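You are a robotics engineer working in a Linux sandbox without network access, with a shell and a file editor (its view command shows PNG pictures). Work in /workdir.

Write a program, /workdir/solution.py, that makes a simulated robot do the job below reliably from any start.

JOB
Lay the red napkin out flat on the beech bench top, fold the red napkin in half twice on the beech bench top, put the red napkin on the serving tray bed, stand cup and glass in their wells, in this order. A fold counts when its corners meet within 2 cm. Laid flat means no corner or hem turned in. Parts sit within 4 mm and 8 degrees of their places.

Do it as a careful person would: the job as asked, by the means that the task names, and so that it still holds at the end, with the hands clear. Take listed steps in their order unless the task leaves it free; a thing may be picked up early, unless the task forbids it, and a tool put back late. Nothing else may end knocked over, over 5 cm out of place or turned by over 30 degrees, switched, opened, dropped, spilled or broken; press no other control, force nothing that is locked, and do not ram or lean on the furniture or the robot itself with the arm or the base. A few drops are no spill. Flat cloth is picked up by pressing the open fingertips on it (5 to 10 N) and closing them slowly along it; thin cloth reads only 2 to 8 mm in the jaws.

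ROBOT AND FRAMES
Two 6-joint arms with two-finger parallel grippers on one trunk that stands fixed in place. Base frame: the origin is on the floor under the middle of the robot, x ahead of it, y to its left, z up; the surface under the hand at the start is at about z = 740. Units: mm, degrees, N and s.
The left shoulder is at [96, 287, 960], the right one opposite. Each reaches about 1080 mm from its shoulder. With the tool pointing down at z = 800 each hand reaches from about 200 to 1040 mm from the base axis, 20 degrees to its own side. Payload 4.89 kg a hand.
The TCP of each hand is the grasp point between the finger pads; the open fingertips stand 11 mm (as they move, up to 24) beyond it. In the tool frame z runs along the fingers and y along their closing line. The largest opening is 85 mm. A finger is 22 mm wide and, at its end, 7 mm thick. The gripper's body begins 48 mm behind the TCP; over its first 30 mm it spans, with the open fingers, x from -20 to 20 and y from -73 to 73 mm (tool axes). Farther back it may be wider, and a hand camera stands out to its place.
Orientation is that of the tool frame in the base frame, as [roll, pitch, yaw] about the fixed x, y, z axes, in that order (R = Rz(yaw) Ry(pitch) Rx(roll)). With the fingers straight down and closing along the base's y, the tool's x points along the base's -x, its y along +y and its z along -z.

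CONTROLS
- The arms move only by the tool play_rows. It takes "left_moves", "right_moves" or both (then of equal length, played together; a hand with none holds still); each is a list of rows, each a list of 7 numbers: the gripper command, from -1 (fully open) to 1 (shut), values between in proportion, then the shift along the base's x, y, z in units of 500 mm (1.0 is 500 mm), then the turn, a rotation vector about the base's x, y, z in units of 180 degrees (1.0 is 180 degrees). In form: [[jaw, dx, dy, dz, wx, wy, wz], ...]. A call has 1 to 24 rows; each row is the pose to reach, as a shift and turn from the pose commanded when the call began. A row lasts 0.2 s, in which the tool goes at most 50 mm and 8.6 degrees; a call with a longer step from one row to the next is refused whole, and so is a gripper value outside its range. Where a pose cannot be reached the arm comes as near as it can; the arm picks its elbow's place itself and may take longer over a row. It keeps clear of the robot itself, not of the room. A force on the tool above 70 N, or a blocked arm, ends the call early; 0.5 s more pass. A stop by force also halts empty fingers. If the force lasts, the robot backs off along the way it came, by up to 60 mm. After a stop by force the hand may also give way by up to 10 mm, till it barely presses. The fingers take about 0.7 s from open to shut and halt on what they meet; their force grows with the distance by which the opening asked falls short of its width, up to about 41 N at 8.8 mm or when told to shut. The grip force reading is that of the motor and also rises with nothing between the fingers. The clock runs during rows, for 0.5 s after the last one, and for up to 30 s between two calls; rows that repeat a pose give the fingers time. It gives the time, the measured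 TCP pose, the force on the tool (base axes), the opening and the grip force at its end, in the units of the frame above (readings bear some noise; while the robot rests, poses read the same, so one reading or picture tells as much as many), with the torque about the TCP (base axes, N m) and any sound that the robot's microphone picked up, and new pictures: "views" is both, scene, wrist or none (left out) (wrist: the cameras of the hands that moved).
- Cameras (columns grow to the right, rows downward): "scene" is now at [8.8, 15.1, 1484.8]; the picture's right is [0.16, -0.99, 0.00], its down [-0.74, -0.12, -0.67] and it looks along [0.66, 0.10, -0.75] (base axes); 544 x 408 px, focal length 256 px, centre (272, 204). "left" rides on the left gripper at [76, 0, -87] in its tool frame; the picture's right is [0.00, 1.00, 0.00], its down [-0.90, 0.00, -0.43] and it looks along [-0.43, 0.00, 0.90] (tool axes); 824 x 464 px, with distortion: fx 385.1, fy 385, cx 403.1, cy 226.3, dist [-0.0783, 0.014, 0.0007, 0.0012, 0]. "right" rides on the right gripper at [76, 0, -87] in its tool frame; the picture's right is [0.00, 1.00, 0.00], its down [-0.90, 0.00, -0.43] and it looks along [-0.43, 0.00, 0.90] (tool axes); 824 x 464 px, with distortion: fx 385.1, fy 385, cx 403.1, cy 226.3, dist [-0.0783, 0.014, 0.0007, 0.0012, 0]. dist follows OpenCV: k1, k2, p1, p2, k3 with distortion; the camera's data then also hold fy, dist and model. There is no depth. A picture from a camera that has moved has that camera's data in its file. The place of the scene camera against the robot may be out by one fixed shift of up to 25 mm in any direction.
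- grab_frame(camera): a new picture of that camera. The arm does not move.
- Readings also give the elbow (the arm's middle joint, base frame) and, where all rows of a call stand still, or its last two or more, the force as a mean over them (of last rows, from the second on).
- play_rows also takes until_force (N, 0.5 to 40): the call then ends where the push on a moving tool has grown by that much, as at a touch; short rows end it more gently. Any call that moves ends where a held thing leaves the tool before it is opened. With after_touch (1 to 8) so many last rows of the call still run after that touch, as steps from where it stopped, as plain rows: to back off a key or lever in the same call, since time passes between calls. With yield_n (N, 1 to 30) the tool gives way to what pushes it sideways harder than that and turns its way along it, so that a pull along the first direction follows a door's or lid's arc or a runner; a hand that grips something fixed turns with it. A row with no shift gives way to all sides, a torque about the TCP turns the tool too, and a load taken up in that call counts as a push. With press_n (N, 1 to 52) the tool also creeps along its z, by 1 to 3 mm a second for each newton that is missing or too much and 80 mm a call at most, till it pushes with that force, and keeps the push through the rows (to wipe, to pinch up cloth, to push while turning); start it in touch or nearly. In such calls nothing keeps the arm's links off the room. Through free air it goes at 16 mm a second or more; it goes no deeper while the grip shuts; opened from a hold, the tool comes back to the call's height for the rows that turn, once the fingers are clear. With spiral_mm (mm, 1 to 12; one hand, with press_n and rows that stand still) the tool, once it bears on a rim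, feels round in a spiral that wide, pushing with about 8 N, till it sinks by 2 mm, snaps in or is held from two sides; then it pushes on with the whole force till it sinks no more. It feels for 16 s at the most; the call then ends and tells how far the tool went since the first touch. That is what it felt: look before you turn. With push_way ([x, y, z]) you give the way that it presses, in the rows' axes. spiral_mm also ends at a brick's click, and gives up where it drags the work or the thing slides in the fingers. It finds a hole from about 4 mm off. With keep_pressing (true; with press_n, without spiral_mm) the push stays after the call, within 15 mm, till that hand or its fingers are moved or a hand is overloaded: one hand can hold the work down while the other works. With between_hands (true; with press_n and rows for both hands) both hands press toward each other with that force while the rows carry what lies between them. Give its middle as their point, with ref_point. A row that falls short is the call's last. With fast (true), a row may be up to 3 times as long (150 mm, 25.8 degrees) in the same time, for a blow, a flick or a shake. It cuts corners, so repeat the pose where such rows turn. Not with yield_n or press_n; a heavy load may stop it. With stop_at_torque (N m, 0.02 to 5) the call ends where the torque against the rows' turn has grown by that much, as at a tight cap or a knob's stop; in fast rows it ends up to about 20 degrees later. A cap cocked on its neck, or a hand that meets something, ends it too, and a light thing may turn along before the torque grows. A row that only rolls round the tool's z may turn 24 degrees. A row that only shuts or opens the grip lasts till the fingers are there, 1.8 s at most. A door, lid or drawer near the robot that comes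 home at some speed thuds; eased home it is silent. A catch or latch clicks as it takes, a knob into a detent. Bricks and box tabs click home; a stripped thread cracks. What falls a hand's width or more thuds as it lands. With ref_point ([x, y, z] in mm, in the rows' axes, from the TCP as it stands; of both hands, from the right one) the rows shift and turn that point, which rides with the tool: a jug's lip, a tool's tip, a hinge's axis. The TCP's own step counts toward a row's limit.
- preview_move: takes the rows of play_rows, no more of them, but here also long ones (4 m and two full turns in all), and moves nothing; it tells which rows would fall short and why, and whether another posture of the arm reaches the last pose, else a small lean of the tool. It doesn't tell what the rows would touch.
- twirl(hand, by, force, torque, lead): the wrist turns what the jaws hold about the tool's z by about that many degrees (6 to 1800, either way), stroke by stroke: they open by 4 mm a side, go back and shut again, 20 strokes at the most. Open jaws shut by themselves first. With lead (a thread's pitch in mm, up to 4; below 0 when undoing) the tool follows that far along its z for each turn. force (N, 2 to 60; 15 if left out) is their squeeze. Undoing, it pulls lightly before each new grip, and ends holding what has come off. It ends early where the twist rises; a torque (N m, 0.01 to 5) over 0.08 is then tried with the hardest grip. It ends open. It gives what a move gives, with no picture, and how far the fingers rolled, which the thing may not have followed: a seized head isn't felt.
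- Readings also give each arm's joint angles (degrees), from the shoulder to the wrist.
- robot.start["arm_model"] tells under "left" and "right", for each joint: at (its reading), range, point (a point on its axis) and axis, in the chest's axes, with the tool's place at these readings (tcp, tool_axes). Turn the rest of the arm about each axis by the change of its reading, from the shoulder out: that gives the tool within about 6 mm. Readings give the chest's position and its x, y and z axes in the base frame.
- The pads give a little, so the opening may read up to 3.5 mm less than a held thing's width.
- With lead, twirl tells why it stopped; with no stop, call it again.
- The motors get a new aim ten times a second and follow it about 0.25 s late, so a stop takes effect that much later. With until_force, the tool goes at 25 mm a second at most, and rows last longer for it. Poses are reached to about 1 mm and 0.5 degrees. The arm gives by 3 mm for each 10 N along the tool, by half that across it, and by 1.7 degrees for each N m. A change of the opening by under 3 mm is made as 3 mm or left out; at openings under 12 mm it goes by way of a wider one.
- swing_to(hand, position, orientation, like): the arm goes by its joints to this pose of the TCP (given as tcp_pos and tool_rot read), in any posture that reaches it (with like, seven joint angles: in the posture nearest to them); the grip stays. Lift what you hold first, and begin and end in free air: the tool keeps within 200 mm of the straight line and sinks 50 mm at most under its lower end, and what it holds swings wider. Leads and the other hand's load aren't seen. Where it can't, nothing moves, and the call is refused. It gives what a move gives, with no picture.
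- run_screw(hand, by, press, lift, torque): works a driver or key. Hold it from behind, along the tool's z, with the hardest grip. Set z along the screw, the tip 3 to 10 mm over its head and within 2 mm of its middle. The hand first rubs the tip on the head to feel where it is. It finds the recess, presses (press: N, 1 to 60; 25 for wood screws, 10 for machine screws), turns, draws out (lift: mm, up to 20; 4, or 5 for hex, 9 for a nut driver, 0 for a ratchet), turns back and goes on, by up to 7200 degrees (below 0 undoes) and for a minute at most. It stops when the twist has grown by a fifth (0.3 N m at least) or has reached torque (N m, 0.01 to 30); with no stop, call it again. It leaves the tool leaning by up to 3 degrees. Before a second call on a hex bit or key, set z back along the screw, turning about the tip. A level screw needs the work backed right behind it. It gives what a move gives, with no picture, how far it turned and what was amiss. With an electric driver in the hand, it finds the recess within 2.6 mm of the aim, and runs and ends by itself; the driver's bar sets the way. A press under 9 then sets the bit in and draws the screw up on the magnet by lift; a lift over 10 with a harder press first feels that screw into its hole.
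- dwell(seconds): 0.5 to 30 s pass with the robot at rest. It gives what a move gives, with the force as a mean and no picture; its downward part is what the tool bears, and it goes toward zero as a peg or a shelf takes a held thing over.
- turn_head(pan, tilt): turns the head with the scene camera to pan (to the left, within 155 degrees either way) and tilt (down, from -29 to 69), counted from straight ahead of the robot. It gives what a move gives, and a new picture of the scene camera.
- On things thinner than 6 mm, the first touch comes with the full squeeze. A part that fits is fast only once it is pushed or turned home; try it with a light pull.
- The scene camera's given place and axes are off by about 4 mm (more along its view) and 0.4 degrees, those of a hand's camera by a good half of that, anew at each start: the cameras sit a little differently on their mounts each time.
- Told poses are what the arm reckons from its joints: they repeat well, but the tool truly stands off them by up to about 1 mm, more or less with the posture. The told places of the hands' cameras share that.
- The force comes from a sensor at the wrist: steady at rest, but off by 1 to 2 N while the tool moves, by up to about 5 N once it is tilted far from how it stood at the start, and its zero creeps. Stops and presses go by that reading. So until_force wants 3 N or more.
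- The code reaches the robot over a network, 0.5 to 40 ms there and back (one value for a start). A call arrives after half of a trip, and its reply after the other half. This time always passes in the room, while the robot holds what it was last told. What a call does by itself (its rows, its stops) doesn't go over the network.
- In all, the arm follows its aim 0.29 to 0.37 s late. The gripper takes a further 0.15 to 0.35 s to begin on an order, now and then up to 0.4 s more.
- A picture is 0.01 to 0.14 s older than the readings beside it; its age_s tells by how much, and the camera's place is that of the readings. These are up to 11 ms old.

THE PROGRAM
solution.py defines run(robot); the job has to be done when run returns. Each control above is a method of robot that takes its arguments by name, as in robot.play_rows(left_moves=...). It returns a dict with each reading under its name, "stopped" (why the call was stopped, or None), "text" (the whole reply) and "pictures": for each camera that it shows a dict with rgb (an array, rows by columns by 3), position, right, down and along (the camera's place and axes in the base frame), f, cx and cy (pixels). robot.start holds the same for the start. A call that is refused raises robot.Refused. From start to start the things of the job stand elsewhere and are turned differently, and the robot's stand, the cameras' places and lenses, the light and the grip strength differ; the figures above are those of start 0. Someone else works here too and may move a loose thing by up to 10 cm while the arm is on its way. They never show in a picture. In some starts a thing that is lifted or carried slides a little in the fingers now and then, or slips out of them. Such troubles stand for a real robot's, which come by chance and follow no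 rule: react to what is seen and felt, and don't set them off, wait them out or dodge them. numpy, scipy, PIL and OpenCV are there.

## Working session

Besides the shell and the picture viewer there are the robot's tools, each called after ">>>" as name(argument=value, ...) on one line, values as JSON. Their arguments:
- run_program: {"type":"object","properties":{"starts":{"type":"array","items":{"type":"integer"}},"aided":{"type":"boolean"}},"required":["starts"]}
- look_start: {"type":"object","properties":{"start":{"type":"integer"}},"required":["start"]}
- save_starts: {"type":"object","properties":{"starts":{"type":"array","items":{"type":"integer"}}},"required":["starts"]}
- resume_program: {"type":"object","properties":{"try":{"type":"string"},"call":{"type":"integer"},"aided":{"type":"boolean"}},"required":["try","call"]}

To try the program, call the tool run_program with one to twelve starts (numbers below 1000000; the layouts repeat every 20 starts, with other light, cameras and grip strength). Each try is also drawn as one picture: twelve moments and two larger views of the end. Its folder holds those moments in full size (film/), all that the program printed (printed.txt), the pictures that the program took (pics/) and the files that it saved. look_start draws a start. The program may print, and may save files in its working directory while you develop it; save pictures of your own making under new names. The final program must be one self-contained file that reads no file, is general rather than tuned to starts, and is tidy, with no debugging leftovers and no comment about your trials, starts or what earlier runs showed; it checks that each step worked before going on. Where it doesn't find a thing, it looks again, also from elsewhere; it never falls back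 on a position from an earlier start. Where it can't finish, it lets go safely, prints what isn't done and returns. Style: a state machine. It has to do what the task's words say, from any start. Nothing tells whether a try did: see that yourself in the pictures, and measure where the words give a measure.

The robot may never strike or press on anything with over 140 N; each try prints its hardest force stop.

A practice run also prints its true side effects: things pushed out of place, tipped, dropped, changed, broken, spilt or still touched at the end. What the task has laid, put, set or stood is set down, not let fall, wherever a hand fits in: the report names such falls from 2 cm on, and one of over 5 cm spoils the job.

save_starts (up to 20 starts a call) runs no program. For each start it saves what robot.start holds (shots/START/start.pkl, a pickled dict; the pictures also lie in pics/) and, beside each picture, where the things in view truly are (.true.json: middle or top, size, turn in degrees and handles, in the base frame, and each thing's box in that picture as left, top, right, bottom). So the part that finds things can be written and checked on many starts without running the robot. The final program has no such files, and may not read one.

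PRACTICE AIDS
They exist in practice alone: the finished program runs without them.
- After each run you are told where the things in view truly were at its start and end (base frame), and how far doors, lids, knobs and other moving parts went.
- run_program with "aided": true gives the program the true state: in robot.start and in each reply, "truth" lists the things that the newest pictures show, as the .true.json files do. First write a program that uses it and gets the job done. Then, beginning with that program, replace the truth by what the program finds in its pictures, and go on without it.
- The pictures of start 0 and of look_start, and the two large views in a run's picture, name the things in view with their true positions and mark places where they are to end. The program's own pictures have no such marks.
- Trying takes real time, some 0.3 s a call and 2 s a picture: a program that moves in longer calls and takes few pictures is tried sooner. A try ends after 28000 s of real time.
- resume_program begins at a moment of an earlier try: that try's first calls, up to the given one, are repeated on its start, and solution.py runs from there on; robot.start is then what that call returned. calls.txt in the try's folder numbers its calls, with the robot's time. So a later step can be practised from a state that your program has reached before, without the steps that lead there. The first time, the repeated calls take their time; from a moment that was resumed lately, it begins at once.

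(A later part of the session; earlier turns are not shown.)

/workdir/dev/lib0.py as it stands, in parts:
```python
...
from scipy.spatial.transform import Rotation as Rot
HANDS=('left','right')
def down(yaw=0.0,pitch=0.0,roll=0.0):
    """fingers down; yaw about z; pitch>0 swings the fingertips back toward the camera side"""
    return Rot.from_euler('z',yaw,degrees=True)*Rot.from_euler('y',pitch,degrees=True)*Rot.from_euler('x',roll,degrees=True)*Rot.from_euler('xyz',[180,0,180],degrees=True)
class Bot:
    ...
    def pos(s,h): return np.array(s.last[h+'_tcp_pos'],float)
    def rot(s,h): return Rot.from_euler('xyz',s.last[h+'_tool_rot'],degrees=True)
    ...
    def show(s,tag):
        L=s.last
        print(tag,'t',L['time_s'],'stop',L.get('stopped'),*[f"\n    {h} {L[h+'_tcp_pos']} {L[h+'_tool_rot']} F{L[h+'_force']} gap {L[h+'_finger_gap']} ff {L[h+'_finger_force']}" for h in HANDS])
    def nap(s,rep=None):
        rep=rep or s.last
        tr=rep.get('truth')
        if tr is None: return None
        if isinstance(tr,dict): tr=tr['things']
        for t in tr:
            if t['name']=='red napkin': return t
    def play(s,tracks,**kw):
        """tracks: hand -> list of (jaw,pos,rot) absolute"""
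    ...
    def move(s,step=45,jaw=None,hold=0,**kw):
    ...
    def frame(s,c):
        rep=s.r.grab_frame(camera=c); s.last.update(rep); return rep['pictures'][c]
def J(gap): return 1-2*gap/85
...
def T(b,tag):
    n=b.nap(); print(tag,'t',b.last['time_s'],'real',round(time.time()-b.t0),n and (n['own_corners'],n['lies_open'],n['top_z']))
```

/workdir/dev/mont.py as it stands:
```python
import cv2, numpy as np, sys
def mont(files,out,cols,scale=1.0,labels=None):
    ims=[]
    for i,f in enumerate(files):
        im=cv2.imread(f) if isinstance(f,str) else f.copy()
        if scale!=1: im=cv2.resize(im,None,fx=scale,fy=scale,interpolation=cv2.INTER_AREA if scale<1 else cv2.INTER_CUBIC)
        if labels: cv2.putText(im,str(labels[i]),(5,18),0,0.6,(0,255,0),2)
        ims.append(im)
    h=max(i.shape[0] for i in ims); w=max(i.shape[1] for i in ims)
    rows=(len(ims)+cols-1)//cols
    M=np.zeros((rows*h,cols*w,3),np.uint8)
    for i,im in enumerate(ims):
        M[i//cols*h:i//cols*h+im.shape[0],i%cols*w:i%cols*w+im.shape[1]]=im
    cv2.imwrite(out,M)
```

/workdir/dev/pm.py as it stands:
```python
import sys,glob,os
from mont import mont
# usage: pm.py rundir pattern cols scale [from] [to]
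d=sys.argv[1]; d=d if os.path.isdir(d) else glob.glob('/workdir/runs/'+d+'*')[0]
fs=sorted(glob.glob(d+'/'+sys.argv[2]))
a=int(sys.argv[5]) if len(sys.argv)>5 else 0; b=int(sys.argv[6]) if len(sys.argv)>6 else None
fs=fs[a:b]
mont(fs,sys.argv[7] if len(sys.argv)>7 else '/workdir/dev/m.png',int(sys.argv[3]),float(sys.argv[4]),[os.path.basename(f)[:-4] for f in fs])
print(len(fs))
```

>>> run_program(starts=[9,7,2,29,27,22], aided=true)

```text
start 9: the program crashed; ended at 27 s after 13 calls; force stops 0; side effects: et napkin is still touched; picture: runs/004_start9/film.png
truly, at the start (base frame, mm): red napkin middle [718.0, -240.0, 748.0], its own corners [[676.0, -117.0, 741.0], [771.0, -291.0, 758.0], [730.0, -193.0, 755.0], [845.0, -234.0, 749.0]], 36% lying open; beech bench top top [730.0, 200.0, 740.0], turned 90.0 degrees; serving tray bed top [629.0, 534.0, 746.0], turned 112.0 degrees; serving tray middle [590.0, 518.0, 747.0], turned 112.0 degrees; orange demitasse cup middle [486.0, -177.0, 767.0], turned 161.0 degrees; small water glass middle [481.0, -285.0, 778.0], turned 95.0 degrees; almond cookie box middle [435.0, -470.0, 759.0], turned -3.0 degrees; shipping label middle [675.0, -525.0, 815.0], turned -90.0 degrees
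truly, at the end (base frame, mm): red napkin middle [605.0, -66.0, 984.0], its own corners [[639.0, -50.0, 1181.0], [594.0, -31.0, 887.0], [557.0, -52.0, 763.0], [595.0, -45.0, 919.0]], 10% lying open; beech bench top top [730.0, 200.0, 740.0], turned 90.0 degrees; serving tray bed top [629.0, 534.0, 746.0], turned 112.0 degrees; serving tray middle [590.0, 518.0, 747.0], turned 112.0 degrees; orange demitasse cup middle [486.0, -177.0, 767.0], turned 161.0 degrees; small water glass middle [481.0, -285.0, 778.0], turned 95.0 degrees; shipping label middle [675.0, -525.0, 815.0], turned -90.0 degrees; almond cookie box middle [435.0, -470.0, 759.0], turned -3.0 degrees; sugar cube box middle [558.0, -520.0, 755.0], turned -87.0 degrees; ground coffee pack middle [435.0, -565.0, 760.0], turned 2.0 degrees; label feeder middle [705.0, -525.0, 777.0], turned -90.0 degrees; brown carton left wall middle [500.0, -715.0, 748.0], turned to 2.0 degrees (shut 90.0, open 0.0); brown carton left top flap middle [582.0, -715.0, 748.0], turned to 0.0 degrees (shut 90.0, open 0.0); brown carton left bottom flap middle [418.0, -715.0, 748.0], turned to 0.0 degrees (shut 90.0, open 0.0); brown carton middle [500.0, -745.0, 742.0], turned -90.0 degrees; brown carton front top flap middle [586.0, -745.0, 742.0], turned to 0.0 degrees (shut 90.0, open 0.0)
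truly, parts that move: brown carton left wall turns from 90 (shut) to 0 (open) degrees: 2 at the start, 2 to 2 on the way, 2 at the end; brown carton left top flap turns from 90 (shut) to 0 (open) degrees: 0 at the start, 0 to 0 on the way, 0 at the end; brown carton left bottom flap turns from 90 (shut) to 0 (open) degrees: 0 at the start, 0 to 0 on the way, 0 at the end; brown carton front top flap turns from 90 (shut) to 0 (open) degrees: 0 at the start, 0 to 0 on the way, 0 at the end
pinch t 11.2 stop None 
    left [662.6, -125.2, 765.3] [-179.9, 0.3, 169.7] F[-0.5, -1.1, 5.9] gap 1.6 ff 41.9 
    right [519.9, -450.0, 999.9] [180.0, 0.0, -179.9] F[0.0, 0.1, 0.1] gap 85.1 ff 0.1
pinched t 11.2 real 23 ([[675.0, -114.0, 740.0], [769.0, -291.0, 759.0], [726.0, -187.0, 751.0], [846.0, -235.0, 749.0]], 0.35, 780.0)
hang t 17.4 stop None 
    left [640.0, 60.3, 1215.8] [179.8, 0.0, 180.0] F[-0.1, -0.5, -0.3] gap 1.6 ff 41.2 
    right [600.3, -270.0, 900.2] [179.9, 50.0, -90.1] F[-1.5, 0.0, -2.4] gap 85.1 ff 0.0
hang t 17.4 real 54 ([[640.0, 72.0, 1183.0], [599.0, 86.0, 889.0], [565.0, 68.0, 765.0], [593.0, 72.0, 922.0]], 0.11, 1210.0)
hang t 17.4 real 55 ([[640.0, 72.0, 1183.0], [599.0, 89.0, 889.0], [566.0, 71.0, 764.0], [592.0, 74.0, 922.0]], 0.1, 1210.0)
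hang t 20.3 real 66 ([[648.0, 67.0, 1183.0], [646.0, 115.0, 887.0], [619.0, 145.0, 765.0], [634.0, 104.0, 920.0]], 0.12, 1209.0)
hang t 23.2 real 78 ([[649.0, 57.0, 1183.0], [688.0, 83.0, 886.0], [698.0, 122.0, 763.0], [675.0, 87.0, 919.0]], 0.11, 1208.0)
Traceback (most recent call last):
  File "solution.py", line 82, in run
    b.play(tr); b.show('laid'); T(b,'laid')
    ~~~~~~^^^^
  File "solution.py", line 39, in play
    rep=s.take(s.r.play_rows(**args,**kw))
               ~~~~~~~~~~~~~^^^^^^^^^^^^^
Refused: row 1 steps farther than a row can; nothing moved

start 7: the program crashed; ended at 27 s after 13 calls; force stops 0; side effects: et napkin is still touched; picture: runs/004_start7/film.png
truly, at the start (base frame, mm): red napkin middle [707.0, -158.0, 747.0], its own corners [[662.0, -32.0, 741.0], [749.0, -212.0, 755.0], [719.0, -112.0, 753.0], [834.0, -154.0, 749.0]], 36% lying open; beech bench top top [730.0, 300.0, 740.0], turned 90.0 degrees; serving tray bed top [534.0, 625.0, 746.0], turned -159.0 degrees; serving tray middle [549.0, 585.0, 747.0], turned -159.0 degrees; orange demitasse cup middle [480.0, -55.0, 767.0], turned 96.0 degrees; small water glass middle [496.0, -167.0, 778.0], turned -69.0 degrees; almond cookie box middle [435.0, -370.0, 759.0], turned -3.0 degrees
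truly, at the end (base frame, mm): red napkin middle [618.0, -66.0, 954.0], its own corners [[656.0, -59.0, 1189.0], [629.0, -7.0, 866.0], [564.0, -88.0, 741.0], [632.0, -104.0, 892.0]], 11% lying open; beech bench top top [730.0, 300.0, 740.0], turned 90.0 degrees; serving tray bed top [534.0, 625.0, 746.0], turned -159.0 degrees; serving tray middle [549.0, 585.0, 747.0], turned -159.0 degrees; orange demitasse cup middle [480.0, -55.0, 767.0], turned 96.0 degrees; small water glass middle [496.0, -167.0, 778.0], turned -69.0 degrees; shipping label middle [675.0, -425.0, 815.0], turned -90.0 degrees; sugar cube box middle [558.0, -420.0, 755.0], turned -87.0 degrees; ground coffee pack middle [435.0, -465.0, 760.0], turned 2.0 degrees; almond cookie box middle [435.0, -370.0, 759.0], turned -3.0 degrees; label feeder middle [705.0, -425.0, 777.0], turned -90.0 degrees; brown carton left wall middle [500.0, -615.0, 748.0], turned to 2.0 degrees (shut 90.0, open 0.0); brown carton left top flap middle [582.0, -615.0, 748.0], turned to 0.0 degrees (shut 90.0, open 0.0); brown carton left bottom flap middle [418.0, -615.0, 748.0], turned to 0.0 degrees (shut 90.0, open 0.0); brown carton middle [500.0, -645.0, 742.0], turned -90.0 degrees; brown carton front top flap middle [586.0, -645.0, 742.0], turned to 0.0 degrees (shut 90.0, open 0.0)
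truly, parts that move: brown carton left wall turns from 90 (shut) to 0 (open) degrees: 2 at the start, 2 to 2 on the way, 2 at the end; brown carton left top flap turns from 90 (shut) to 0 (open) degrees: 0 at the start, 0 to 0 on the way, 0 at the end; brown carton left bottom flap turns from 90 (shut) to 0 (open) degrees: 0 at the start, 0 to 0 on the way, 0 at the end; brown carton front bottom flap turns from 90 (shut) to 0 (open) degrees: 0 at the start, 0 to 0 on the way, 0 at the end; brown carton front top flap turns from 90 (shut) to 0 (open) degrees: 0 at the start, 0 to 0 on the way, 0 at the end
pinch t 11.5 stop None 
    left [648.3, -40.1, 765.8] [-179.8, 0.7, 170.1] F[-1.5, 0.5, 8.6] gap 1.9 ff 36.0 
    right [519.4, -450.0, 999.9] [179.9, 0.0, 180.0] F[0.1, 0.3, 0.3] gap 85.2 ff 0.1
pinched t 11.5 real 20 ([[664.0, -42.0, 741.0], [747.0, -210.0, 755.0], [715.0, -104.0, 749.0], [834.0, -155.0, 749.0]], 0.36, 788.0)
hang t 17.0 stop None 
    left [639.8, 60.3, 1214.5] [179.9, -0.2, 179.9] F[0.0, -0.4, -0.8] gap 1.9 ff 35.6 
    right [600.2, -270.1, 900.4] [-179.8, 49.9, -90.0] F[-0.7, -0.7, -0.4] gap 85.2 ff 0.1
hang t 17.0 real 42 ([[656.0, 61.0, 1189.0], [633.0, 111.0, 868.0], [566.0, 61.0, 741.0], [634.0, 8.0, 898.0]], 0.12, 1203.0)
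hang t 17.0 real 44 ([[656.0, 61.0, 1189.0], [634.0, 112.0, 868.0], [568.0, 62.0, 741.0], [632.0, 9.0, 897.0]], 0.12, 1203.0)
hang t 20.0 real 53 ([[649.0, 46.0, 1190.0], [689.0, 79.0, 870.0], [618.0, 128.0, 741.0], [583.0, 54.0, 900.0]], 0.11, 1204.0)
hang t 22.9 real 64 ([[632.0, 45.0, 1190.0], [672.0, 27.0, 869.0], [691.0, 109.0, 741.0], [605.0, 112.0, 901.0]], 0.12, 1203.0)
Traceback (most recent call last):
  File "solution.py", line 82, in run
    b.play(tr); b.show('laid'); T(b,'laid')
    ~~~~~~^^^^
  File "solution.py", line 39, in play
    rep=s.take(s.r.play_rows(**args,**kw))
               ~~~~~~~~~~~~~^^^^^^^^^^^^^
Refused: row 1 steps farther than a row can; nothing moved

start 2: the program crashed; ended at 27 s after 13 calls; force stops 0; side effects: et napkin is still touched; picture: runs/004_start2/film.png
truly, at the start (base frame, mm): red napkin middle [814.0, -119.0, 747.0], its own corners [[817.0, 12.0, 741.0], [846.0, -202.0, 758.0], [851.0, -59.0, 759.0], [936.0, -163.0, 749.0]], 36% lying open; beech bench top top [830.0, 300.0, 740.0], turned 90.0 degrees; serving tray bed top [612.0, 644.0, 746.0], turned -169.0 degrees; serving tray middle [621.0, 603.0, 747.0], turned -169.0 degrees; orange demitasse cup middle [564.0, -126.0, 767.0], turned -101.0 degrees; small water glass middle [570.0, -237.0, 778.0], turned -16.0 degrees; almond cookie box middle [535.0, -370.0, 759.0], turned -3.0 degrees
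truly, at the end (base frame, mm): red napkin middle [610.0, -65.0, 974.0], its own corners [[650.0, -57.0, 1189.0], [636.0, -43.0, 897.0], [613.0, -112.0, 748.0], [619.0, -73.0, 894.0]], 9% lying open; beech bench top top [830.0, 300.0, 740.0], turned 90.0 degrees; serving tray bed top [612.0, 644.0, 746.0], turned -169.0 degrees; serving tray middle [621.0, 603.0, 747.0], turned -169.0 degrees; orange demitasse cup middle [564.0, -126.0, 767.0], turned -101.0 degrees; small water glass middle [570.0, -237.0, 778.0], turned -16.0 degrees; ground coffee pack middle [535.0, -465.0, 760.0], turned 2.0 degrees; almond cookie box middle [535.0, -370.0, 759.0], turned -3.0 degrees; sugar cube box middle [658.0, -420.0, 755.0], turned -87.0 degrees; brown carton left bottom flap middle [518.0, -615.0, 748.0], turned to 0.0 degrees (shut 90.0, open 0.0); brown carton left wall middle [600.0, -615.0, 748.0], turned to 2.0 degrees (shut 90.0, open 0.0); shipping label middle [775.0, -425.0, 815.0], turned -90.0 degrees; brown carton front bottom flap middle [514.0, -645.0, 742.0], turned to 0.0 degrees (shut 90.0, open 0.0); brown carton middle [600.0, -645.0, 742.0], turned -90.0 degrees; brown carton left top flap middle [682.0, -615.0, 748.0], turned to 0.0 degrees (shut 90.0, open 0.0); label feeder middle [805.0, -425.0, 777.0], turned -90.0 degrees
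truly, parts that move: brown carton left bottom flap turns from 90 (shut) to 0 (open) degrees: 0 at the start, 0 to 0 on the way, 0 at the end; brown carton left wall turns from 90 (shut) to 0 (open) degrees: 2 at the start, 2 to 2 on the way, 2 at the end; brown carton front bottom flap turns from 90 (shut) to 0 (open) degrees: 0 at the start, 0 to 0 on the way, 0 at the end; brown carton left top flap turns from 90 (shut) to 0 (open) degrees: 0 at the start, 0 to 0 on the way, 0 at the end; brown carton front top flap turns from 90 (shut) to 0 (open) degrees: 0 at the start, 0 to 0 on the way, 0 at the end
pinch t 11.4 stop None 
    left [804.2, 3.8, 765.5] [-179.8, 0.3, 169.7] F[0.9, -0.5, 6.9] gap 2.0 ff 37.0 
    right [519.7, -449.7, 999.6] [180.0, 0.0, -180.0] F[-0.4, 0.4, 0.1] gap 85.2 ff 0.1
pinched t 11.4 real 21 ([[816.0, 9.0, 740.0], [841.0, -193.0, 757.0], [853.0, -43.0, 755.0], [930.0, -156.0, 748.0]], 0.36, 778.0)
hang t 16.8 stop None 
    left [639.6, 60.5, 1215.7] [-179.9, 0.1, -179.8] F[0.2, -0.1, -0.7] gap 2.0 ff 36.9 
    right [600.6, -270.1, 900.5] [-179.6, 50.0, -89.7] F[-2.1, -2.4, 0.0] gap 85.2 ff 0.0
hang t 16.8 real 45 ([[650.0, 68.0, 1190.0], [639.0, 83.0, 899.0], [602.0, 23.0, 749.0], [629.0, 44.0, 897.0]], 0.09, 1206.0)
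hang t 16.8 real 47 ([[650.0, 68.0, 1190.0], [635.0, 85.0, 899.0], [602.0, 22.0, 749.0], [628.0, 45.0, 897.0]], 0.09, 1206.0)
hang t 19.8 real 57 ([[651.0, 54.0, 1190.0], [647.0, 69.0, 896.0], [569.0, 66.0, 748.0], [624.0, 64.0, 895.0]], 0.1, 1206.0)
hang t 22.7 real 69 ([[639.0, 49.0, 1190.0], [656.0, 59.0, 896.0], [608.0, 117.0, 748.0], [639.0, 79.0, 894.0]], 0.1, 1205.0)
Traceback (most recent call last):
  File "solution.py", line 82, in run
    b.play(tr); b.show('laid'); T(b,'laid')
    ~~~~~~^^^^
  File "solution.py", line 39, in play
    rep=s.take(s.r.play_rows(**args,**kw))
               ~~~~~~~~~~~~~^^^^^^^^^^^^^
Refused: row 1 steps farther than a row can; nothing moved

start 29: the program crashed; ended at 29 s after 13 calls; force stops 0; side effects: et napkin is still touched; picture: runs/004_start29/film.png
truly, at the start (base frame, mm): red napkin middle [718.0, -240.0, 748.0], its own corners [[676.0, -117.0, 741.0], [771.0, -291.0, 758.0], [730.0, -192.0, 755.0], [845.0, -234.0, 749.0]], 36% lying open; beech bench top top [730.0, 200.0, 740.0], turned 90.0 degrees; serving tray bed top [629.0, 534.0, 746.0], turned 112.0 degrees; serving tray middle [590.0, 518.0, 747.0], turned 112.0 degrees; orange demitasse cup middle [486.0, -177.0, 767.0], turned 161.0 degrees; small water glass middle [481.0, -284.0, 778.0], turned 95.0 degrees; almond cookie box middle [435.0, -470.0, 759.0], turned -3.0 degrees; shipping label middle [675.0, -525.0, 815.0], turned -90.0 degrees; sugar cube box middle [558.0, -520.0, 755.0], turned -87.0 degrees; label feeder middle [705.0, -525.0, 777.0], turned -90.0 degrees
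truly, at the end (base frame, mm): red napkin middle [608.0, -73.0, 992.0], its own corners [[644.0, -60.0, 1165.0], [592.0, -97.0, 900.0], [532.0, -85.0, 786.0], [576.0, -80.0, 926.0]], 13% lying open; beech bench top top [730.0, 200.0, 740.0], turned 90.0 degrees; serving tray bed top [629.0, 534.0, 746.0], turned 112.0 degrees; serving tray middle [590.0, 518.0, 747.0], turned 112.0 degrees; orange demitasse cup middle [486.0, -177.0, 767.0], turned 161.0 degrees; small water glass middle [481.0, -284.0, 778.0], turned 95.0 degrees; shipping label middle [675.0, -525.0, 815.0], turned -90.0 degrees; almond cookie box middle [435.0, -470.0, 759.0], turned -3.0 degrees; sugar cube box middle [558.0, -520.0, 755.0], turned -87.0 degrees; ground coffee pack middle [435.0, -565.0, 760.0], turned 2.0 degrees; label feeder middle [705.0, -525.0, 777.0], turned -90.0 degrees; brown carton left wall middle [500.0, -715.0, 748.0], turned to 2.0 degrees (shut 90.0, open 0.0); brown carton left top flap middle [583.0, -715.0, 748.0], turned to 0.0 degrees (shut 90.0, open 0.0); brown carton left bottom flap middle [418.0, -715.0, 748.0], turned to 0.0 degrees (shut 90.0, open 0.0); brown carton middle [500.0, -745.0, 742.0], turned -90.0 degrees; brown carton front top flap middle [587.0, -745.0, 742.0], turned to 0.0 degrees (shut 90.0, open 0.0)
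truly, parts that move: brown carton left wall turns from 90 (shut) to 0 (open) degrees: 2 at the start, 2 to 2 on the way, 2 at the end; brown carton left top flap turns from 90 (shut) to 0 (open) degrees: 0 at the start, 0 to 0 on the way, 0 at the end; brown carton left bottom flap turns from 90 (shut) to 0 (open) degrees: 0 at the start, 0 to 0 on the way, 0 at the end; brown carton front bottom flap turns from 90 (shut) to 0 (open) degrees: 0 at the start, 0 to 0 on the way, 0 at the end; brown carton front top flap turns from 90 (shut) to 0 (open) degrees: 0 at the start, 0 to 0 on the way, 0 at the end
pinch t 14.3 stop None 
    left [663.4, -126.0, 766.4] [180.0, 0.2, 170.1] F[-1.1, -1.9, 7.3] gap 3.6 ff 3.4 
    right [519.6, -449.8, 1000.3] [-180.0, 0.0, -179.9] F[0.4, -0.2, -0.1] gap 85.3 ff 0.1
pinched t 14.3 real 31 ([[674.0, -110.0, 741.0], [765.0, -286.0, 759.0], [721.0, -177.0, 750.0], [841.0, -232.0, 749.0]], 0.34, 780.0)
hang t 19.5 stop None 
    left [640.1, 59.5, 1214.4] [-179.8, 0.1, 179.9] F[0.0, -0.1, 0.0] gap 2.2 ff 27.2 
    right [600.4, -270.1, 900.0] [179.8, 49.8, -90.4] F[0.5, -0.8, -0.8] gap 85.3 ff 0.1
hang t 19.5 real 54 ([[648.0, 60.0, 1166.0], [588.0, 41.0, 901.0], [522.0, 57.0, 792.0], [577.0, 52.0, 927.0]], 0.13, 1212.0)
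hang t 19.5 real 55 ([[648.0, 60.0, 1166.0], [588.0, 43.0, 901.0], [522.0, 59.0, 793.0], [577.0, 53.0, 927.0]], 0.13, 1212.0)
hang t 22.4 real 63 ([[634.0, 58.0, 1164.0], [605.0, 99.0, 899.0], [597.0, 167.0, 791.0], [614.0, 115.0, 927.0]], 0.13, 1212.0)
hang t 25.2 real 73 ([[638.0, 62.0, 1164.0], [638.0, 114.0, 905.0], [673.0, 165.0, 793.0], [663.0, 120.0, 930.0]], 0.13, 1214.0)
Traceback (most recent call last):
  File "solution.py", line 82, in run
    b.play(tr); b.show('laid'); T(b,'laid')
    ~~~~~~^^^^
  File "solution.py", line 39, in play
    rep=s.take(s.r.play_rows(**args,**kw))
               ~~~~~~~~~~~~~^^^^^^^^^^^^^
Refused: row 1 steps farther than a row can; nothing moved

start 27: the program crashed; ended at 30 s after 13 calls; force stops 0; side effects: et napkin is still touched; picture: runs/004_start27/film.png
truly, at the start (base frame, mm): red napkin middle [707.0, -158.0, 747.0], its own corners [[662.0, -32.0, 741.0], [749.0, -212.0, 755.0], [719.0, -112.0, 753.0], [834.0, -154.0, 749.0]], 36% lying open; beech bench top top [730.0, 300.0, 740.0], turned 90.0 degrees; serving tray bed top [534.0, 625.0, 746.0], turned -159.0 degrees; serving tray middle [549.0, 585.0, 747.0], turned -159.0 degrees; orange demitasse cup middle [480.0, -55.0, 767.0], turned 96.0 degrees; small water glass middle [496.0, -167.0, 778.0], turned -69.0 degrees; shipping label middle [675.0, -425.0, 815.0], turned -90.0 degrees; almond cookie box middle [435.0, -370.0, 759.0], turned -3.0 degrees; sugar cube box middle [558.0, -420.0, 755.0], turned -87.0 degrees; label feeder middle [705.0, -425.0, 777.0], turned -90.0 degrees
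truly, at the end (base frame, mm): red napkin middle [620.0, -67.0, 954.0], its own corners [[657.0, -59.0, 1189.0], [607.0, -15.0, 866.0], [600.0, -121.0, 741.0], [621.0, -82.0, 890.0]], 10% lying open; beech bench top top [730.0, 300.0, 740.0], turned 90.0 degrees; serving tray bed top [534.0, 625.0, 746.0], turned -159.0 degrees; serving tray middle [549.0, 585.0, 747.0], turned -159.0 degrees; orange demitasse cup middle [480.0, -55.0, 767.0], turned 96.0 degrees; small water glass middle [496.0, -167.0, 778.0], turned -69.0 degrees; shipping label middle [675.0, -425.0, 815.0], turned -90.0 degrees; sugar cube box middle [558.0, -420.0, 755.0], turned -87.0 degrees; ground coffee pack middle [435.0, -465.0, 760.0], turned 2.0 degrees; almond cookie box middle [435.0, -370.0, 759.0], turned -3.0 degrees; label feeder middle [705.0, -425.0, 777.0], turned -90.0 degrees; brown carton left wall middle [500.0, -615.0, 748.0], turned to 2.0 degrees (shut 90.0, open 0.0); brown carton left top flap middle [582.0, -615.0, 748.0], turned to 0.0 degrees (shut 90.0, open 0.0); brown carton left bottom flap middle [418.0, -615.0, 748.0], turned to 0.0 degrees (shut 90.0, open 0.0); brown carton middle [500.0, -645.0, 742.0], turned -90.0 degrees; brown carton front top flap middle [586.0, -645.0, 742.0], turned to 0.0 degrees (shut 90.0, open 0.0)
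truly, parts that move: brown carton left wall turns from 90 (shut) to 0 (open) degrees: 2 at the start, 2 to 2 on the way, 2 at the end; brown carton left top flap turns from 90 (shut) to 0 (open) degrees: 0 at the start, 0 to 0 on the way, 0 at the end; brown carton left bottom flap turns from 90 (shut) to 0 (open) degrees: 0 at the start, 0 to 0 on the way, 0 at the end; brown carton front top flap turns from 90 (shut) to 0 (open) degrees: 0 at the start, 0 to 0 on the way, 0 at the end; brown carton front bottom flap turns from 90 (shut) to 0 (open) degrees: 0 at the start, 0 to 0 on the way, 0 at the end
pinch t 15.1 stop None 
    left [648.6, -41.0, 766.0] [179.9, 0.2, 169.8] F[0.0, -0.8, 6.1] gap 2.0 ff 17.8 
    right [519.8, -449.7, 1000.1] [-180.0, 0.0, 180.0] F[-0.1, -0.7, -0.9] gap 85.1 ff 0.0
pinched t 15.1 real 35 ([[664.0, -43.0, 740.0], [746.0, -208.0, 755.0], [716.0, -100.0, 749.0], [834.0, -154.0, 749.0]], 0.35, 788.0)
hang t 20.5 stop None 
    left [639.8, 60.0, 1214.6] [179.9, 0.2, -179.8] F[0.0, 0.1, -0.6] gap 2.0 ff 18.6 
    right [600.1, -270.6, 899.6] [-179.8, 49.9, -89.8] F[0.1, -0.9, -3.5] gap 85.1 ff 0.0
hang t 20.5 real 60 ([[656.0, 61.0, 1189.0], [651.0, 106.0, 867.0], [576.0, 24.0, 741.0], [616.0, 42.0, 890.0]], 0.11, 1203.0)
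hang t 20.5 real 61 ([[656.0, 61.0, 1189.0], [650.0, 106.0, 866.0], [576.0, 24.0, 741.0], [615.0, 44.0, 890.0]], 0.1, 1203.0)
hang t 23.4 real 71 ([[649.0, 46.0, 1189.0], [674.0, 107.0, 867.0], [572.0, 85.0, 741.0], [609.0, 71.0, 890.0]], 0.1, 1203.0)
hang t 26.4 real 82 ([[632.0, 44.0, 1190.0], [678.0, 38.0, 866.0], [650.0, 138.0, 741.0], [639.0, 99.0, 893.0]], 0.1, 1203.0)
Traceback (most recent call last):
  File "solution.py", line 82, in run
    b.play(tr); b.show('laid'); T(b,'laid')
    ~~~~~~^^^^
  File "solution.py", line 39, in play
    rep=s.take(s.r.play_rows(**args,**kw))
               ~~~~~~~~~~~~~^^^^^^^^^^^^^
Refused: row 1 steps farther than a row can; nothing moved

start 22: the program crashed; ended at 27 s after 13 calls; force stops 0; side effects: et napkin is still touched; picture: runs/004_start22/film.png
truly, at the start (base frame, mm): red napkin middle [814.0, -119.0, 747.0], its own corners [[817.0, 12.0, 741.0], [846.0, -202.0, 758.0], [851.0, -59.0, 759.0], [936.0, -163.0, 749.0]], 36% lying open; beech bench top top [830.0, 300.0, 740.0], turned 90.0 degrees; serving tray bed top [612.0, 644.0, 746.0], turned -169.0 degrees; serving tray middle [621.0, 603.0, 747.0], turned -169.0 degrees; orange demitasse cup middle [564.0, -126.0, 767.0], turned -101.0 degrees; small water glass middle [570.0, -237.0, 778.0], turned -16.0 degrees; almond cookie box middle [535.0, -370.0, 759.0], turned -3.0 degrees; sugar cube box middle [658.0, -420.0, 755.0], turned -87.0 degrees; ground coffee pack middle [535.0, -465.0, 760.0], turned 2.0 degrees; shipping label middle [775.0, -425.0, 815.0], turned -90.0 degrees; label feeder middle [805.0, -425.0, 777.0], turned -90.0 degrees
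truly, at the end (base frame, mm): red napkin middle [608.0, -68.0, 966.0], its own corners [[660.0, -50.0, 1188.0], [593.0, -38.0, 884.0], [637.0, -130.0, 743.0], [604.0, -71.0, 887.0]], 10% lying open; beech bench top top [830.0, 300.0, 740.0], turned 90.0 degrees; serving tray bed top [612.0, 644.0, 746.0], turned -169.0 degrees; serving tray middle [621.0, 603.0, 747.0], turned -169.0 degrees; orange demitasse cup middle [564.0, -126.0, 767.0], turned -101.0 degrees; small water glass middle [570.0, -237.0, 778.0], turned -16.0 degrees; ground coffee pack middle [535.0, -465.0, 760.0], turned 2.0 degrees; almond cookie box middle [535.0, -370.0, 759.0], turned -3.0 degrees; sugar cube box middle [658.0, -420.0, 755.0], turned -87.0 degrees; brown carton left bottom flap middle [518.0, -615.0, 748.0], turned to 0.0 degrees (shut 90.0, open 0.0); brown carton left wall middle [600.0, -615.0, 748.0], turned to 2.0 degrees (shut 90.0, open 0.0); shipping label middle [775.0, -425.0, 815.0], turned -90.0 degrees; brown carton front bottom flap middle [514.0, -645.0, 742.0], turned to 0.0 degrees (shut 90.0, open 0.0); brown carton middle [600.0, -645.0, 742.0], turned -90.0 degrees; brown carton left top flap middle [682.0, -615.0, 748.0], turned to 0.0 degrees (shut 90.0, open 0.0); label feeder middle [805.0, -425.0, 777.0], turned -90.0 degrees
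truly, parts that move: brown carton left bottom flap turns from 90 (shut) to 0 (open) degrees: 0 at the start, 0 to 0 on the way, 0 at the end; brown carton left wall turns from 90 (shut) to 0 (open) degrees: 2 at the start, 2 to 2 on the way, 2 at the end; brown carton front bottom flap turns from 90 (shut) to 0 (open) degrees: 0 at the start, 0 to 0 on the way, 0 at the end; brown carton left top flap turns from 90 (shut) to 0 (open) degrees: 0 at the start, 0 to 0 on the way, 0 at the end; brown carton front top flap turns from 90 (shut) to 0 (open) degrees: 0 at the start, 0 to 0 on the way, 0 at the end
pinch t 12.1 stop None 
    left [804.2, 3.3, 765.2] [-180.0, 0.7, 170.0] F[-0.3, -1.2, 7.5] gap 2.0 ff 36.6 
    right [519.9, -450.2, 1000.0] [-180.0, 0.0, -180.0] F[0.0, -0.4, 0.7] gap 85.2 ff 0.1
pinched t 12.1 real 23 ([[825.0, 12.0, 740.0], [842.0, -194.0, 757.0], [852.0, -45.0, 755.0], [930.0, -157.0, 748.0]], 0.37, 778.0)
hang t 17.5 stop None 
    left [640.3, 60.2, 1214.9] [-180.0, -0.1, -180.0] F[0.1, 0.1, -0.2] gap 1.5 ff 36.8 
    right [600.3, -270.2, 900.1] [-179.9, 49.9, -89.9] F[-1.0, -3.2, -0.6] gap 85.2 ff 0.0
hang t 17.5 real 46 ([[660.0, 72.0, 1188.0], [601.0, 97.0, 887.0], [630.0, 0.0, 741.0], [609.0, 62.0, 888.0]], 0.1, 1202.0)
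hang t 17.5 real 48 ([[660.0, 72.0, 1188.0], [599.0, 95.0, 887.0], [629.0, -2.0, 741.0], [609.0, 60.0, 888.0]], 0.1, 1202.0)
hang t 20.5 real 59 ([[661.0, 50.0, 1189.0], [633.0, 120.0, 886.0], [581.0, 38.0, 742.0], [619.0, 93.0, 887.0]], 0.1, 1202.0)
hang t 23.5 real 70 ([[634.0, 38.0, 1183.0], [689.0, 94.0, 885.0], [595.0, 103.0, 741.0], [659.0, 92.0, 887.0]], 0.1, 1202.0)
Traceback (most recent call last):
  File "solution.py", line 82, in run
    b.play(tr); b.show('laid'); T(b,'laid')
    ~~~~~~^^^^
  File "solution.py", line 39, in play
    rep=s.take(s.r.play_rows(**args,**kw))
               ~~~~~~~~~~~~~^^^^^^^^^^^^^
Refused: row 1 steps farther than a row can; nothing moved
```

```bash
cd /workdir/dev; python3 -c "
import glob; from mont import *
fs=[]
for d in sorted(glob.glob('../runs/004*')): fs+=sorted(glob.glob(d+'/pics/*right.png'))[2:]
mont(fs,'m.png',4,0.55,[f[8:20]+f[-13:-10] for f in fs])"
```

```text
(no output)
```

View /workdir/dev/m.png

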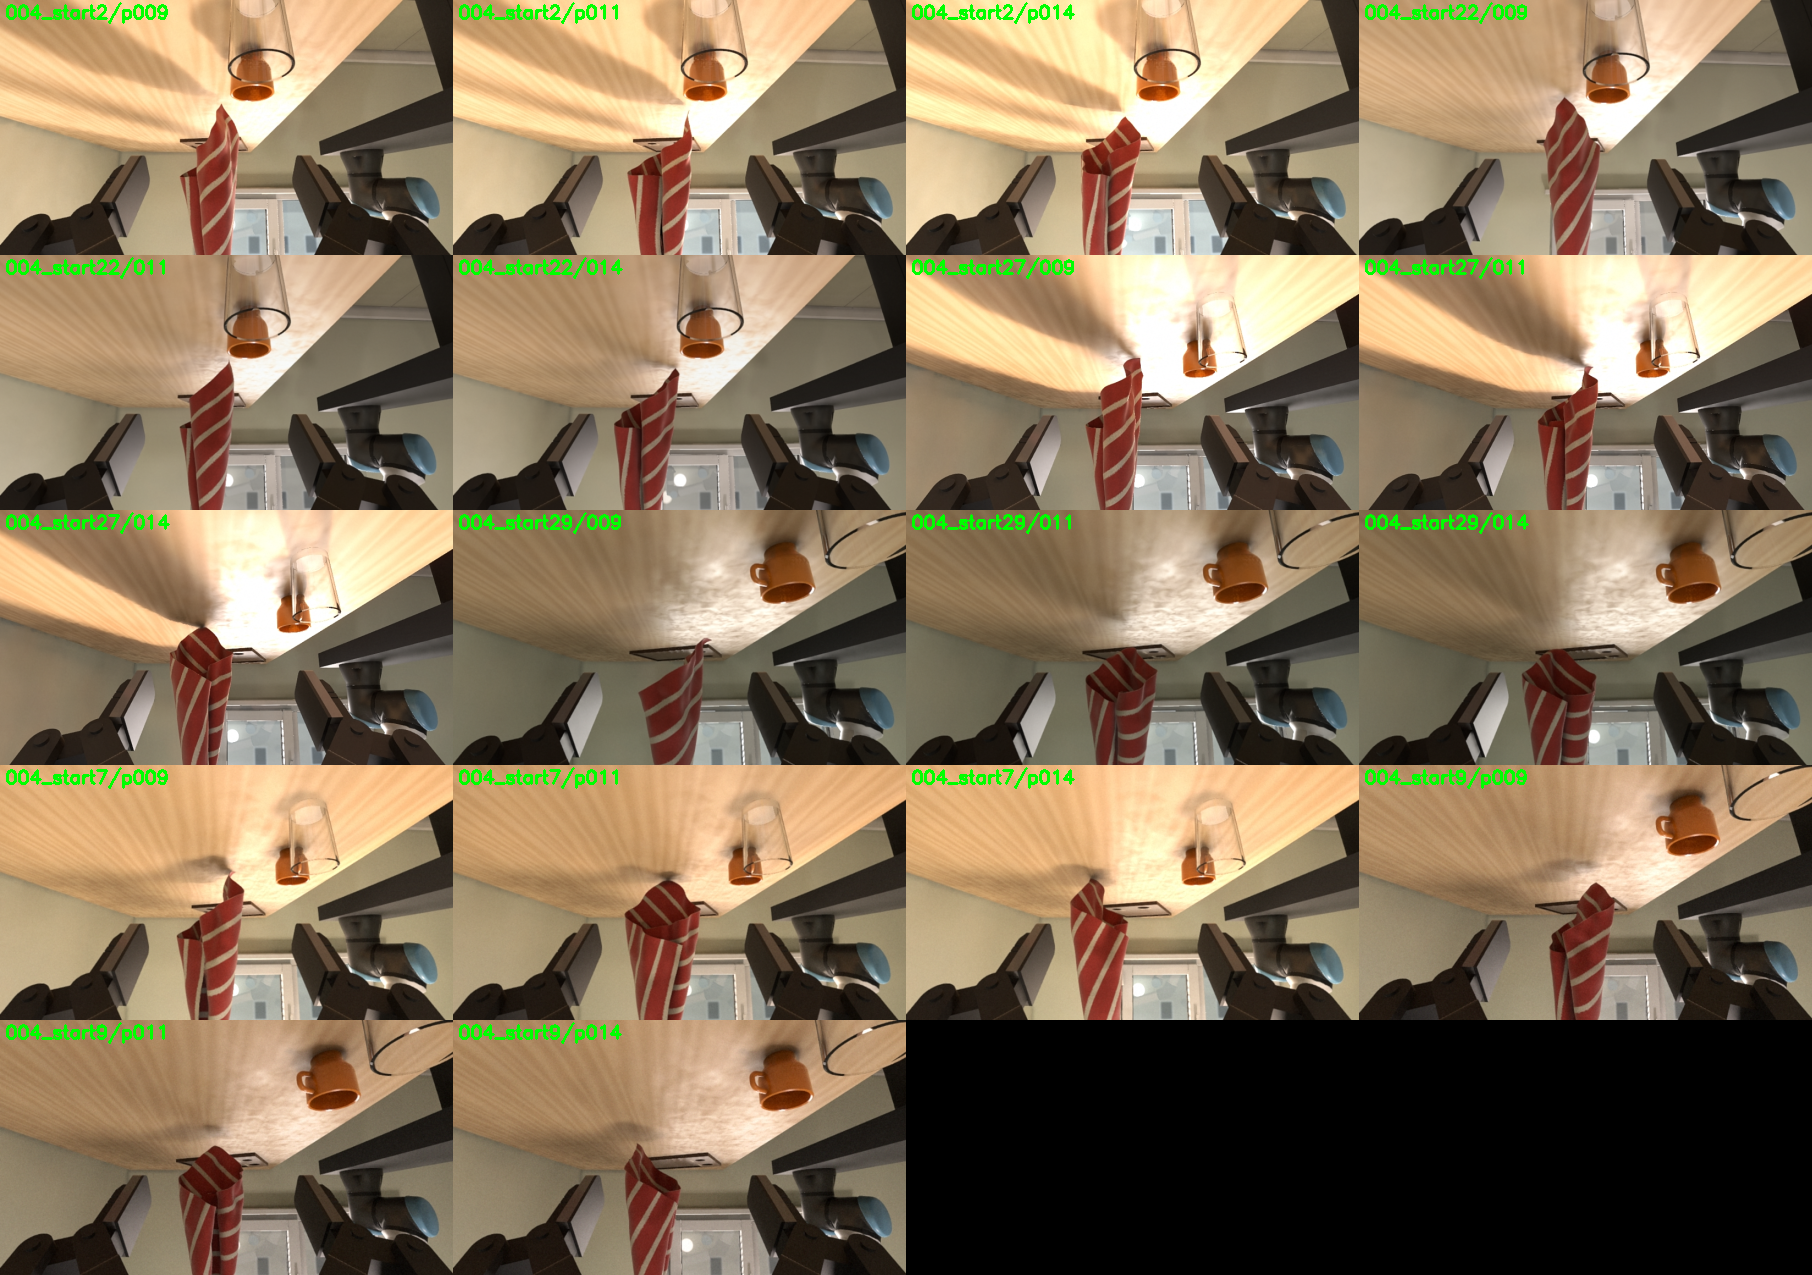

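```bash
cd /workdir/dev; python3 - <<'E'
s=open('lib0.py').read()
s=s.replace("print(tag,'t',L['time_s']","log(tag,'t',L['time_s']").replace("n=b.nap(); print(","n=b.nap(); log(")
s=s.replace("HANDS=('left','right')\n","HANDS=('left','right')\ndef log(*a):\n    with open('log.txt','a') as f: print(*a,file=f)\n")
s+='''
def route(b,ways,step=45,jaw=None,hold=0,**kw):
    """ways: hand -> list of (pos,rot)"""
    tr={h:[] for h in ways}; cur={h:(b.pos(h),b.rot(h)) for h in ways}
    for i in range(len(next(iter(ways.values())))):
        n=1
        for h in ways:
            p,r=ways[h][i]; n=max(n,int(np.ceil(np.linalg.norm(p-cur[h][0])/step)),int(np.ceil(np.degrees((r*cur[h][1].inv()).magnitude())/8)))
        for h in ways:
            p,r=ways[h][i]; p=np.asarray(p,float); p0,r0=cur[h]; w=(r*r0.inv()).as_rotvec(); j=b.jaw[h] if jaw is None else jaw
            tr[h]+=[(j,p0+(p-p0)*k/n,Rot.from_rotvec(w*k/n)*r0) for k in range(1,n+1)]
            cur[h]=(p,r)
    for h in tr: tr[h]+=[tr[h][-1]]*hold
    return b.play(tr,**kw)
def pinch2(b,spots,gap=40,force=7,gs=(27,14,0),views=None,z0=770):
    route(b,{h:[(np.r_[p[:2],820],r),(np.r_[p[:2],z0],r)] for h,(p,r) in spots.items()},jaw=J(gap))
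    b.play({h:[(J(g),b.pos(h),b.rot(h)) for g in [gap]*4+list(gs)] for h in spots},press_n=force,views=views)
    b.show('pinch')
def unit(v): v=np.asarray(v,float); return v/np.linalg.norm(v)
def ang(v): return np.degrees(np.arctan2(v[1],v[0]))
def corners(b):
    return np.array(b.nap()['own_corners'])
'''
open('lib0.py','w').write(s)
E
cat > e4.py <<'E'
def run(robot):
    b=Bot(robot); b.frame('scene')
    oc=corners(b)[:,:2]
    A,B=oc[0],oc[3]; h=unit(A-B); nrm=np.array([h[1],-h[0]])
    if (oc.mean(0)-A)@nrm<0: nrm=-nrm
    yaw=ang(h)-90
    pinch2(b,{'left':(A-h*16+nrm*12,down(yaw-90)),'right':(B+h*16+nrm*12,down(yaw+90))},views='wrist'); T(b,'pinched')
    L,R=b.pos('left'),b.pos('right'); w=np.linalg.norm(L-R)/2; log('w',w)
    y0=80
    route(b,{'left':[(L+[0,0,150],b.rot('left')),([700,y0+w,1120],down(-90))],'right':[(R+[0,0,150],b.rot('right')),([700,y0-w,1120],down(90))]},hold=3,views='both'); b.show('hang'); T(b,'hang')
    path=[(800,1100),(790,1060),(480,785),(450,770)]
    route(b,{h:[([x,y0+s*w,z],down(-90*s)) for x,z in path] for h,s in (('left',1),('right',-1))},step=35,views='both'); b.show('laid'); T(b,'laid')
    L,R=b.pos('left'),b.pos('right')
    b.move(left=(L,None),right=(R,None),jaw=J(40))
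    b.move(left=(L+[0,0,60],None),right=(R+[0,0,60],None),views='wrist')
    b.move(left=([600,450,1000],down(0)),right=([560,y0,1120],down(0,20)),views='both',jaw=-1); T(b,'end')
E
cat lib0.py e4.py > ../solution.py
```

```text
(no output)
```

>>> resume_program(try="003_start9", call=11, aided=true)

```text
start 9: the program ran to its end; ended at 59 s after 8 calls; force stops 0; side effects: none; picture: runs/005_start9/film.png
truly, at the start (base frame, mm): red napkin middle [718.0, -240.0, 748.0], its own corners [[676.0, -117.0, 741.0], [771.0, -291.0, 758.0], [730.0, -193.0, 755.0], [845.0, -234.0, 749.0]], 36% lying open; beech bench top top [730.0, 200.0, 740.0], turned 90.0 degrees; serving tray bed top [629.0, 534.0, 746.0], turned 112.0 degrees; serving tray middle [590.0, 518.0, 747.0], turned 112.0 degrees; orange demitasse cup middle [486.0, -177.0, 767.0], turned 161.0 degrees; small water glass middle [481.0, -285.0, 778.0], turned 95.0 degrees; almond cookie box middle [435.0, -470.0, 759.0], turned -3.0 degrees; shipping label middle [675.0, -525.0, 815.0], turned -90.0 degrees
truly, at the end (base frame, mm): red napkin middle [606.0, 68.0, 744.0], its own corners [[460.0, 226.0, 741.0], [760.0, 252.0, 741.0], [740.0, -93.0, 741.0], [437.0, -78.0, 741.0]], 85% lying open; beech bench top top [730.0, 200.0, 740.0], turned 90.0 degrees; serving tray bed top [629.0, 534.0, 746.0], turned 112.0 degrees; serving tray middle [590.0, 518.0, 747.0], turned 112.0 degrees; orange demitasse cup middle [486.0, -177.0, 767.0], turned 161.0 degrees; small water glass middle [481.0, -285.0, 778.0], turned 95.0 degrees
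```

```bash
cd /workdir/dev; cat ../runs/005*/log.txt; python3 pm.py 005 'pics/*.png' 3 0.7 0
```

```text
pinch t 45.4 stop None 
    left [791.0, 202.1, 765.0] [179.8, -0.3, 47.7] F[-1.8, 0.3, 7.9] gap 1.3 ff 42.1 
    right [597.5, -11.3, 765.8] [-179.6, -0.1, -132.1] F[0.6, 0.4, 6.5] gap 1.9 ff 41.7
pinched t 45.4 real 27 ([[803.0, 216.0, 740.0], [760.0, -46.0, 774.0], [676.0, 17.0, 740.0], [588.0, -23.0, 744.0]], 0.31, 792.0)
w 144.03337286892923
hang t 48.7 stop None 
    left [699.5, 223.9, 1116.9] [179.9, 0.2, 89.9] F[-0.2, -0.7, -0.4] gap 1.3 ff 41.6 
    right [700.1, -64.5, 1117.1] [179.6, -0.3, -90.0] F[-0.2, 0.1, 0.4] gap 1.9 ff 42.0
hang t 48.7 real 40 ([[703.0, 230.0, 1071.0], [688.0, 239.0, 798.0], [672.0, -80.0, 765.0], [700.0, -80.0, 1095.0]], 0.19, 1107.0)
laid t 53.0 stop None 
    left [449.3, 224.2, 769.8] [-179.9, -0.3, 89.9] F[-0.1, -0.1, -0.1] gap 1.3 ff 41.8 
    right [449.9, -64.2, 769.7] [180.0, -0.2, -90.0] F[0.5, -0.1, 0.1] gap 1.9 ff 41.7
laid t 53.0 real 52 ([[452.0, 224.0, 742.0], [760.0, 252.0, 741.0], [740.0, -93.0, 741.0], [450.0, -80.0, 748.0]], 0.84, 770.0)
end t 58.8 real 64 ([[460.0, 226.0, 741.0], [760.0, 252.0, 741.0], [740.0, -93.0, 741.0], [437.0, -78.0, 741.0]], 0.85, 770.0)
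17
```

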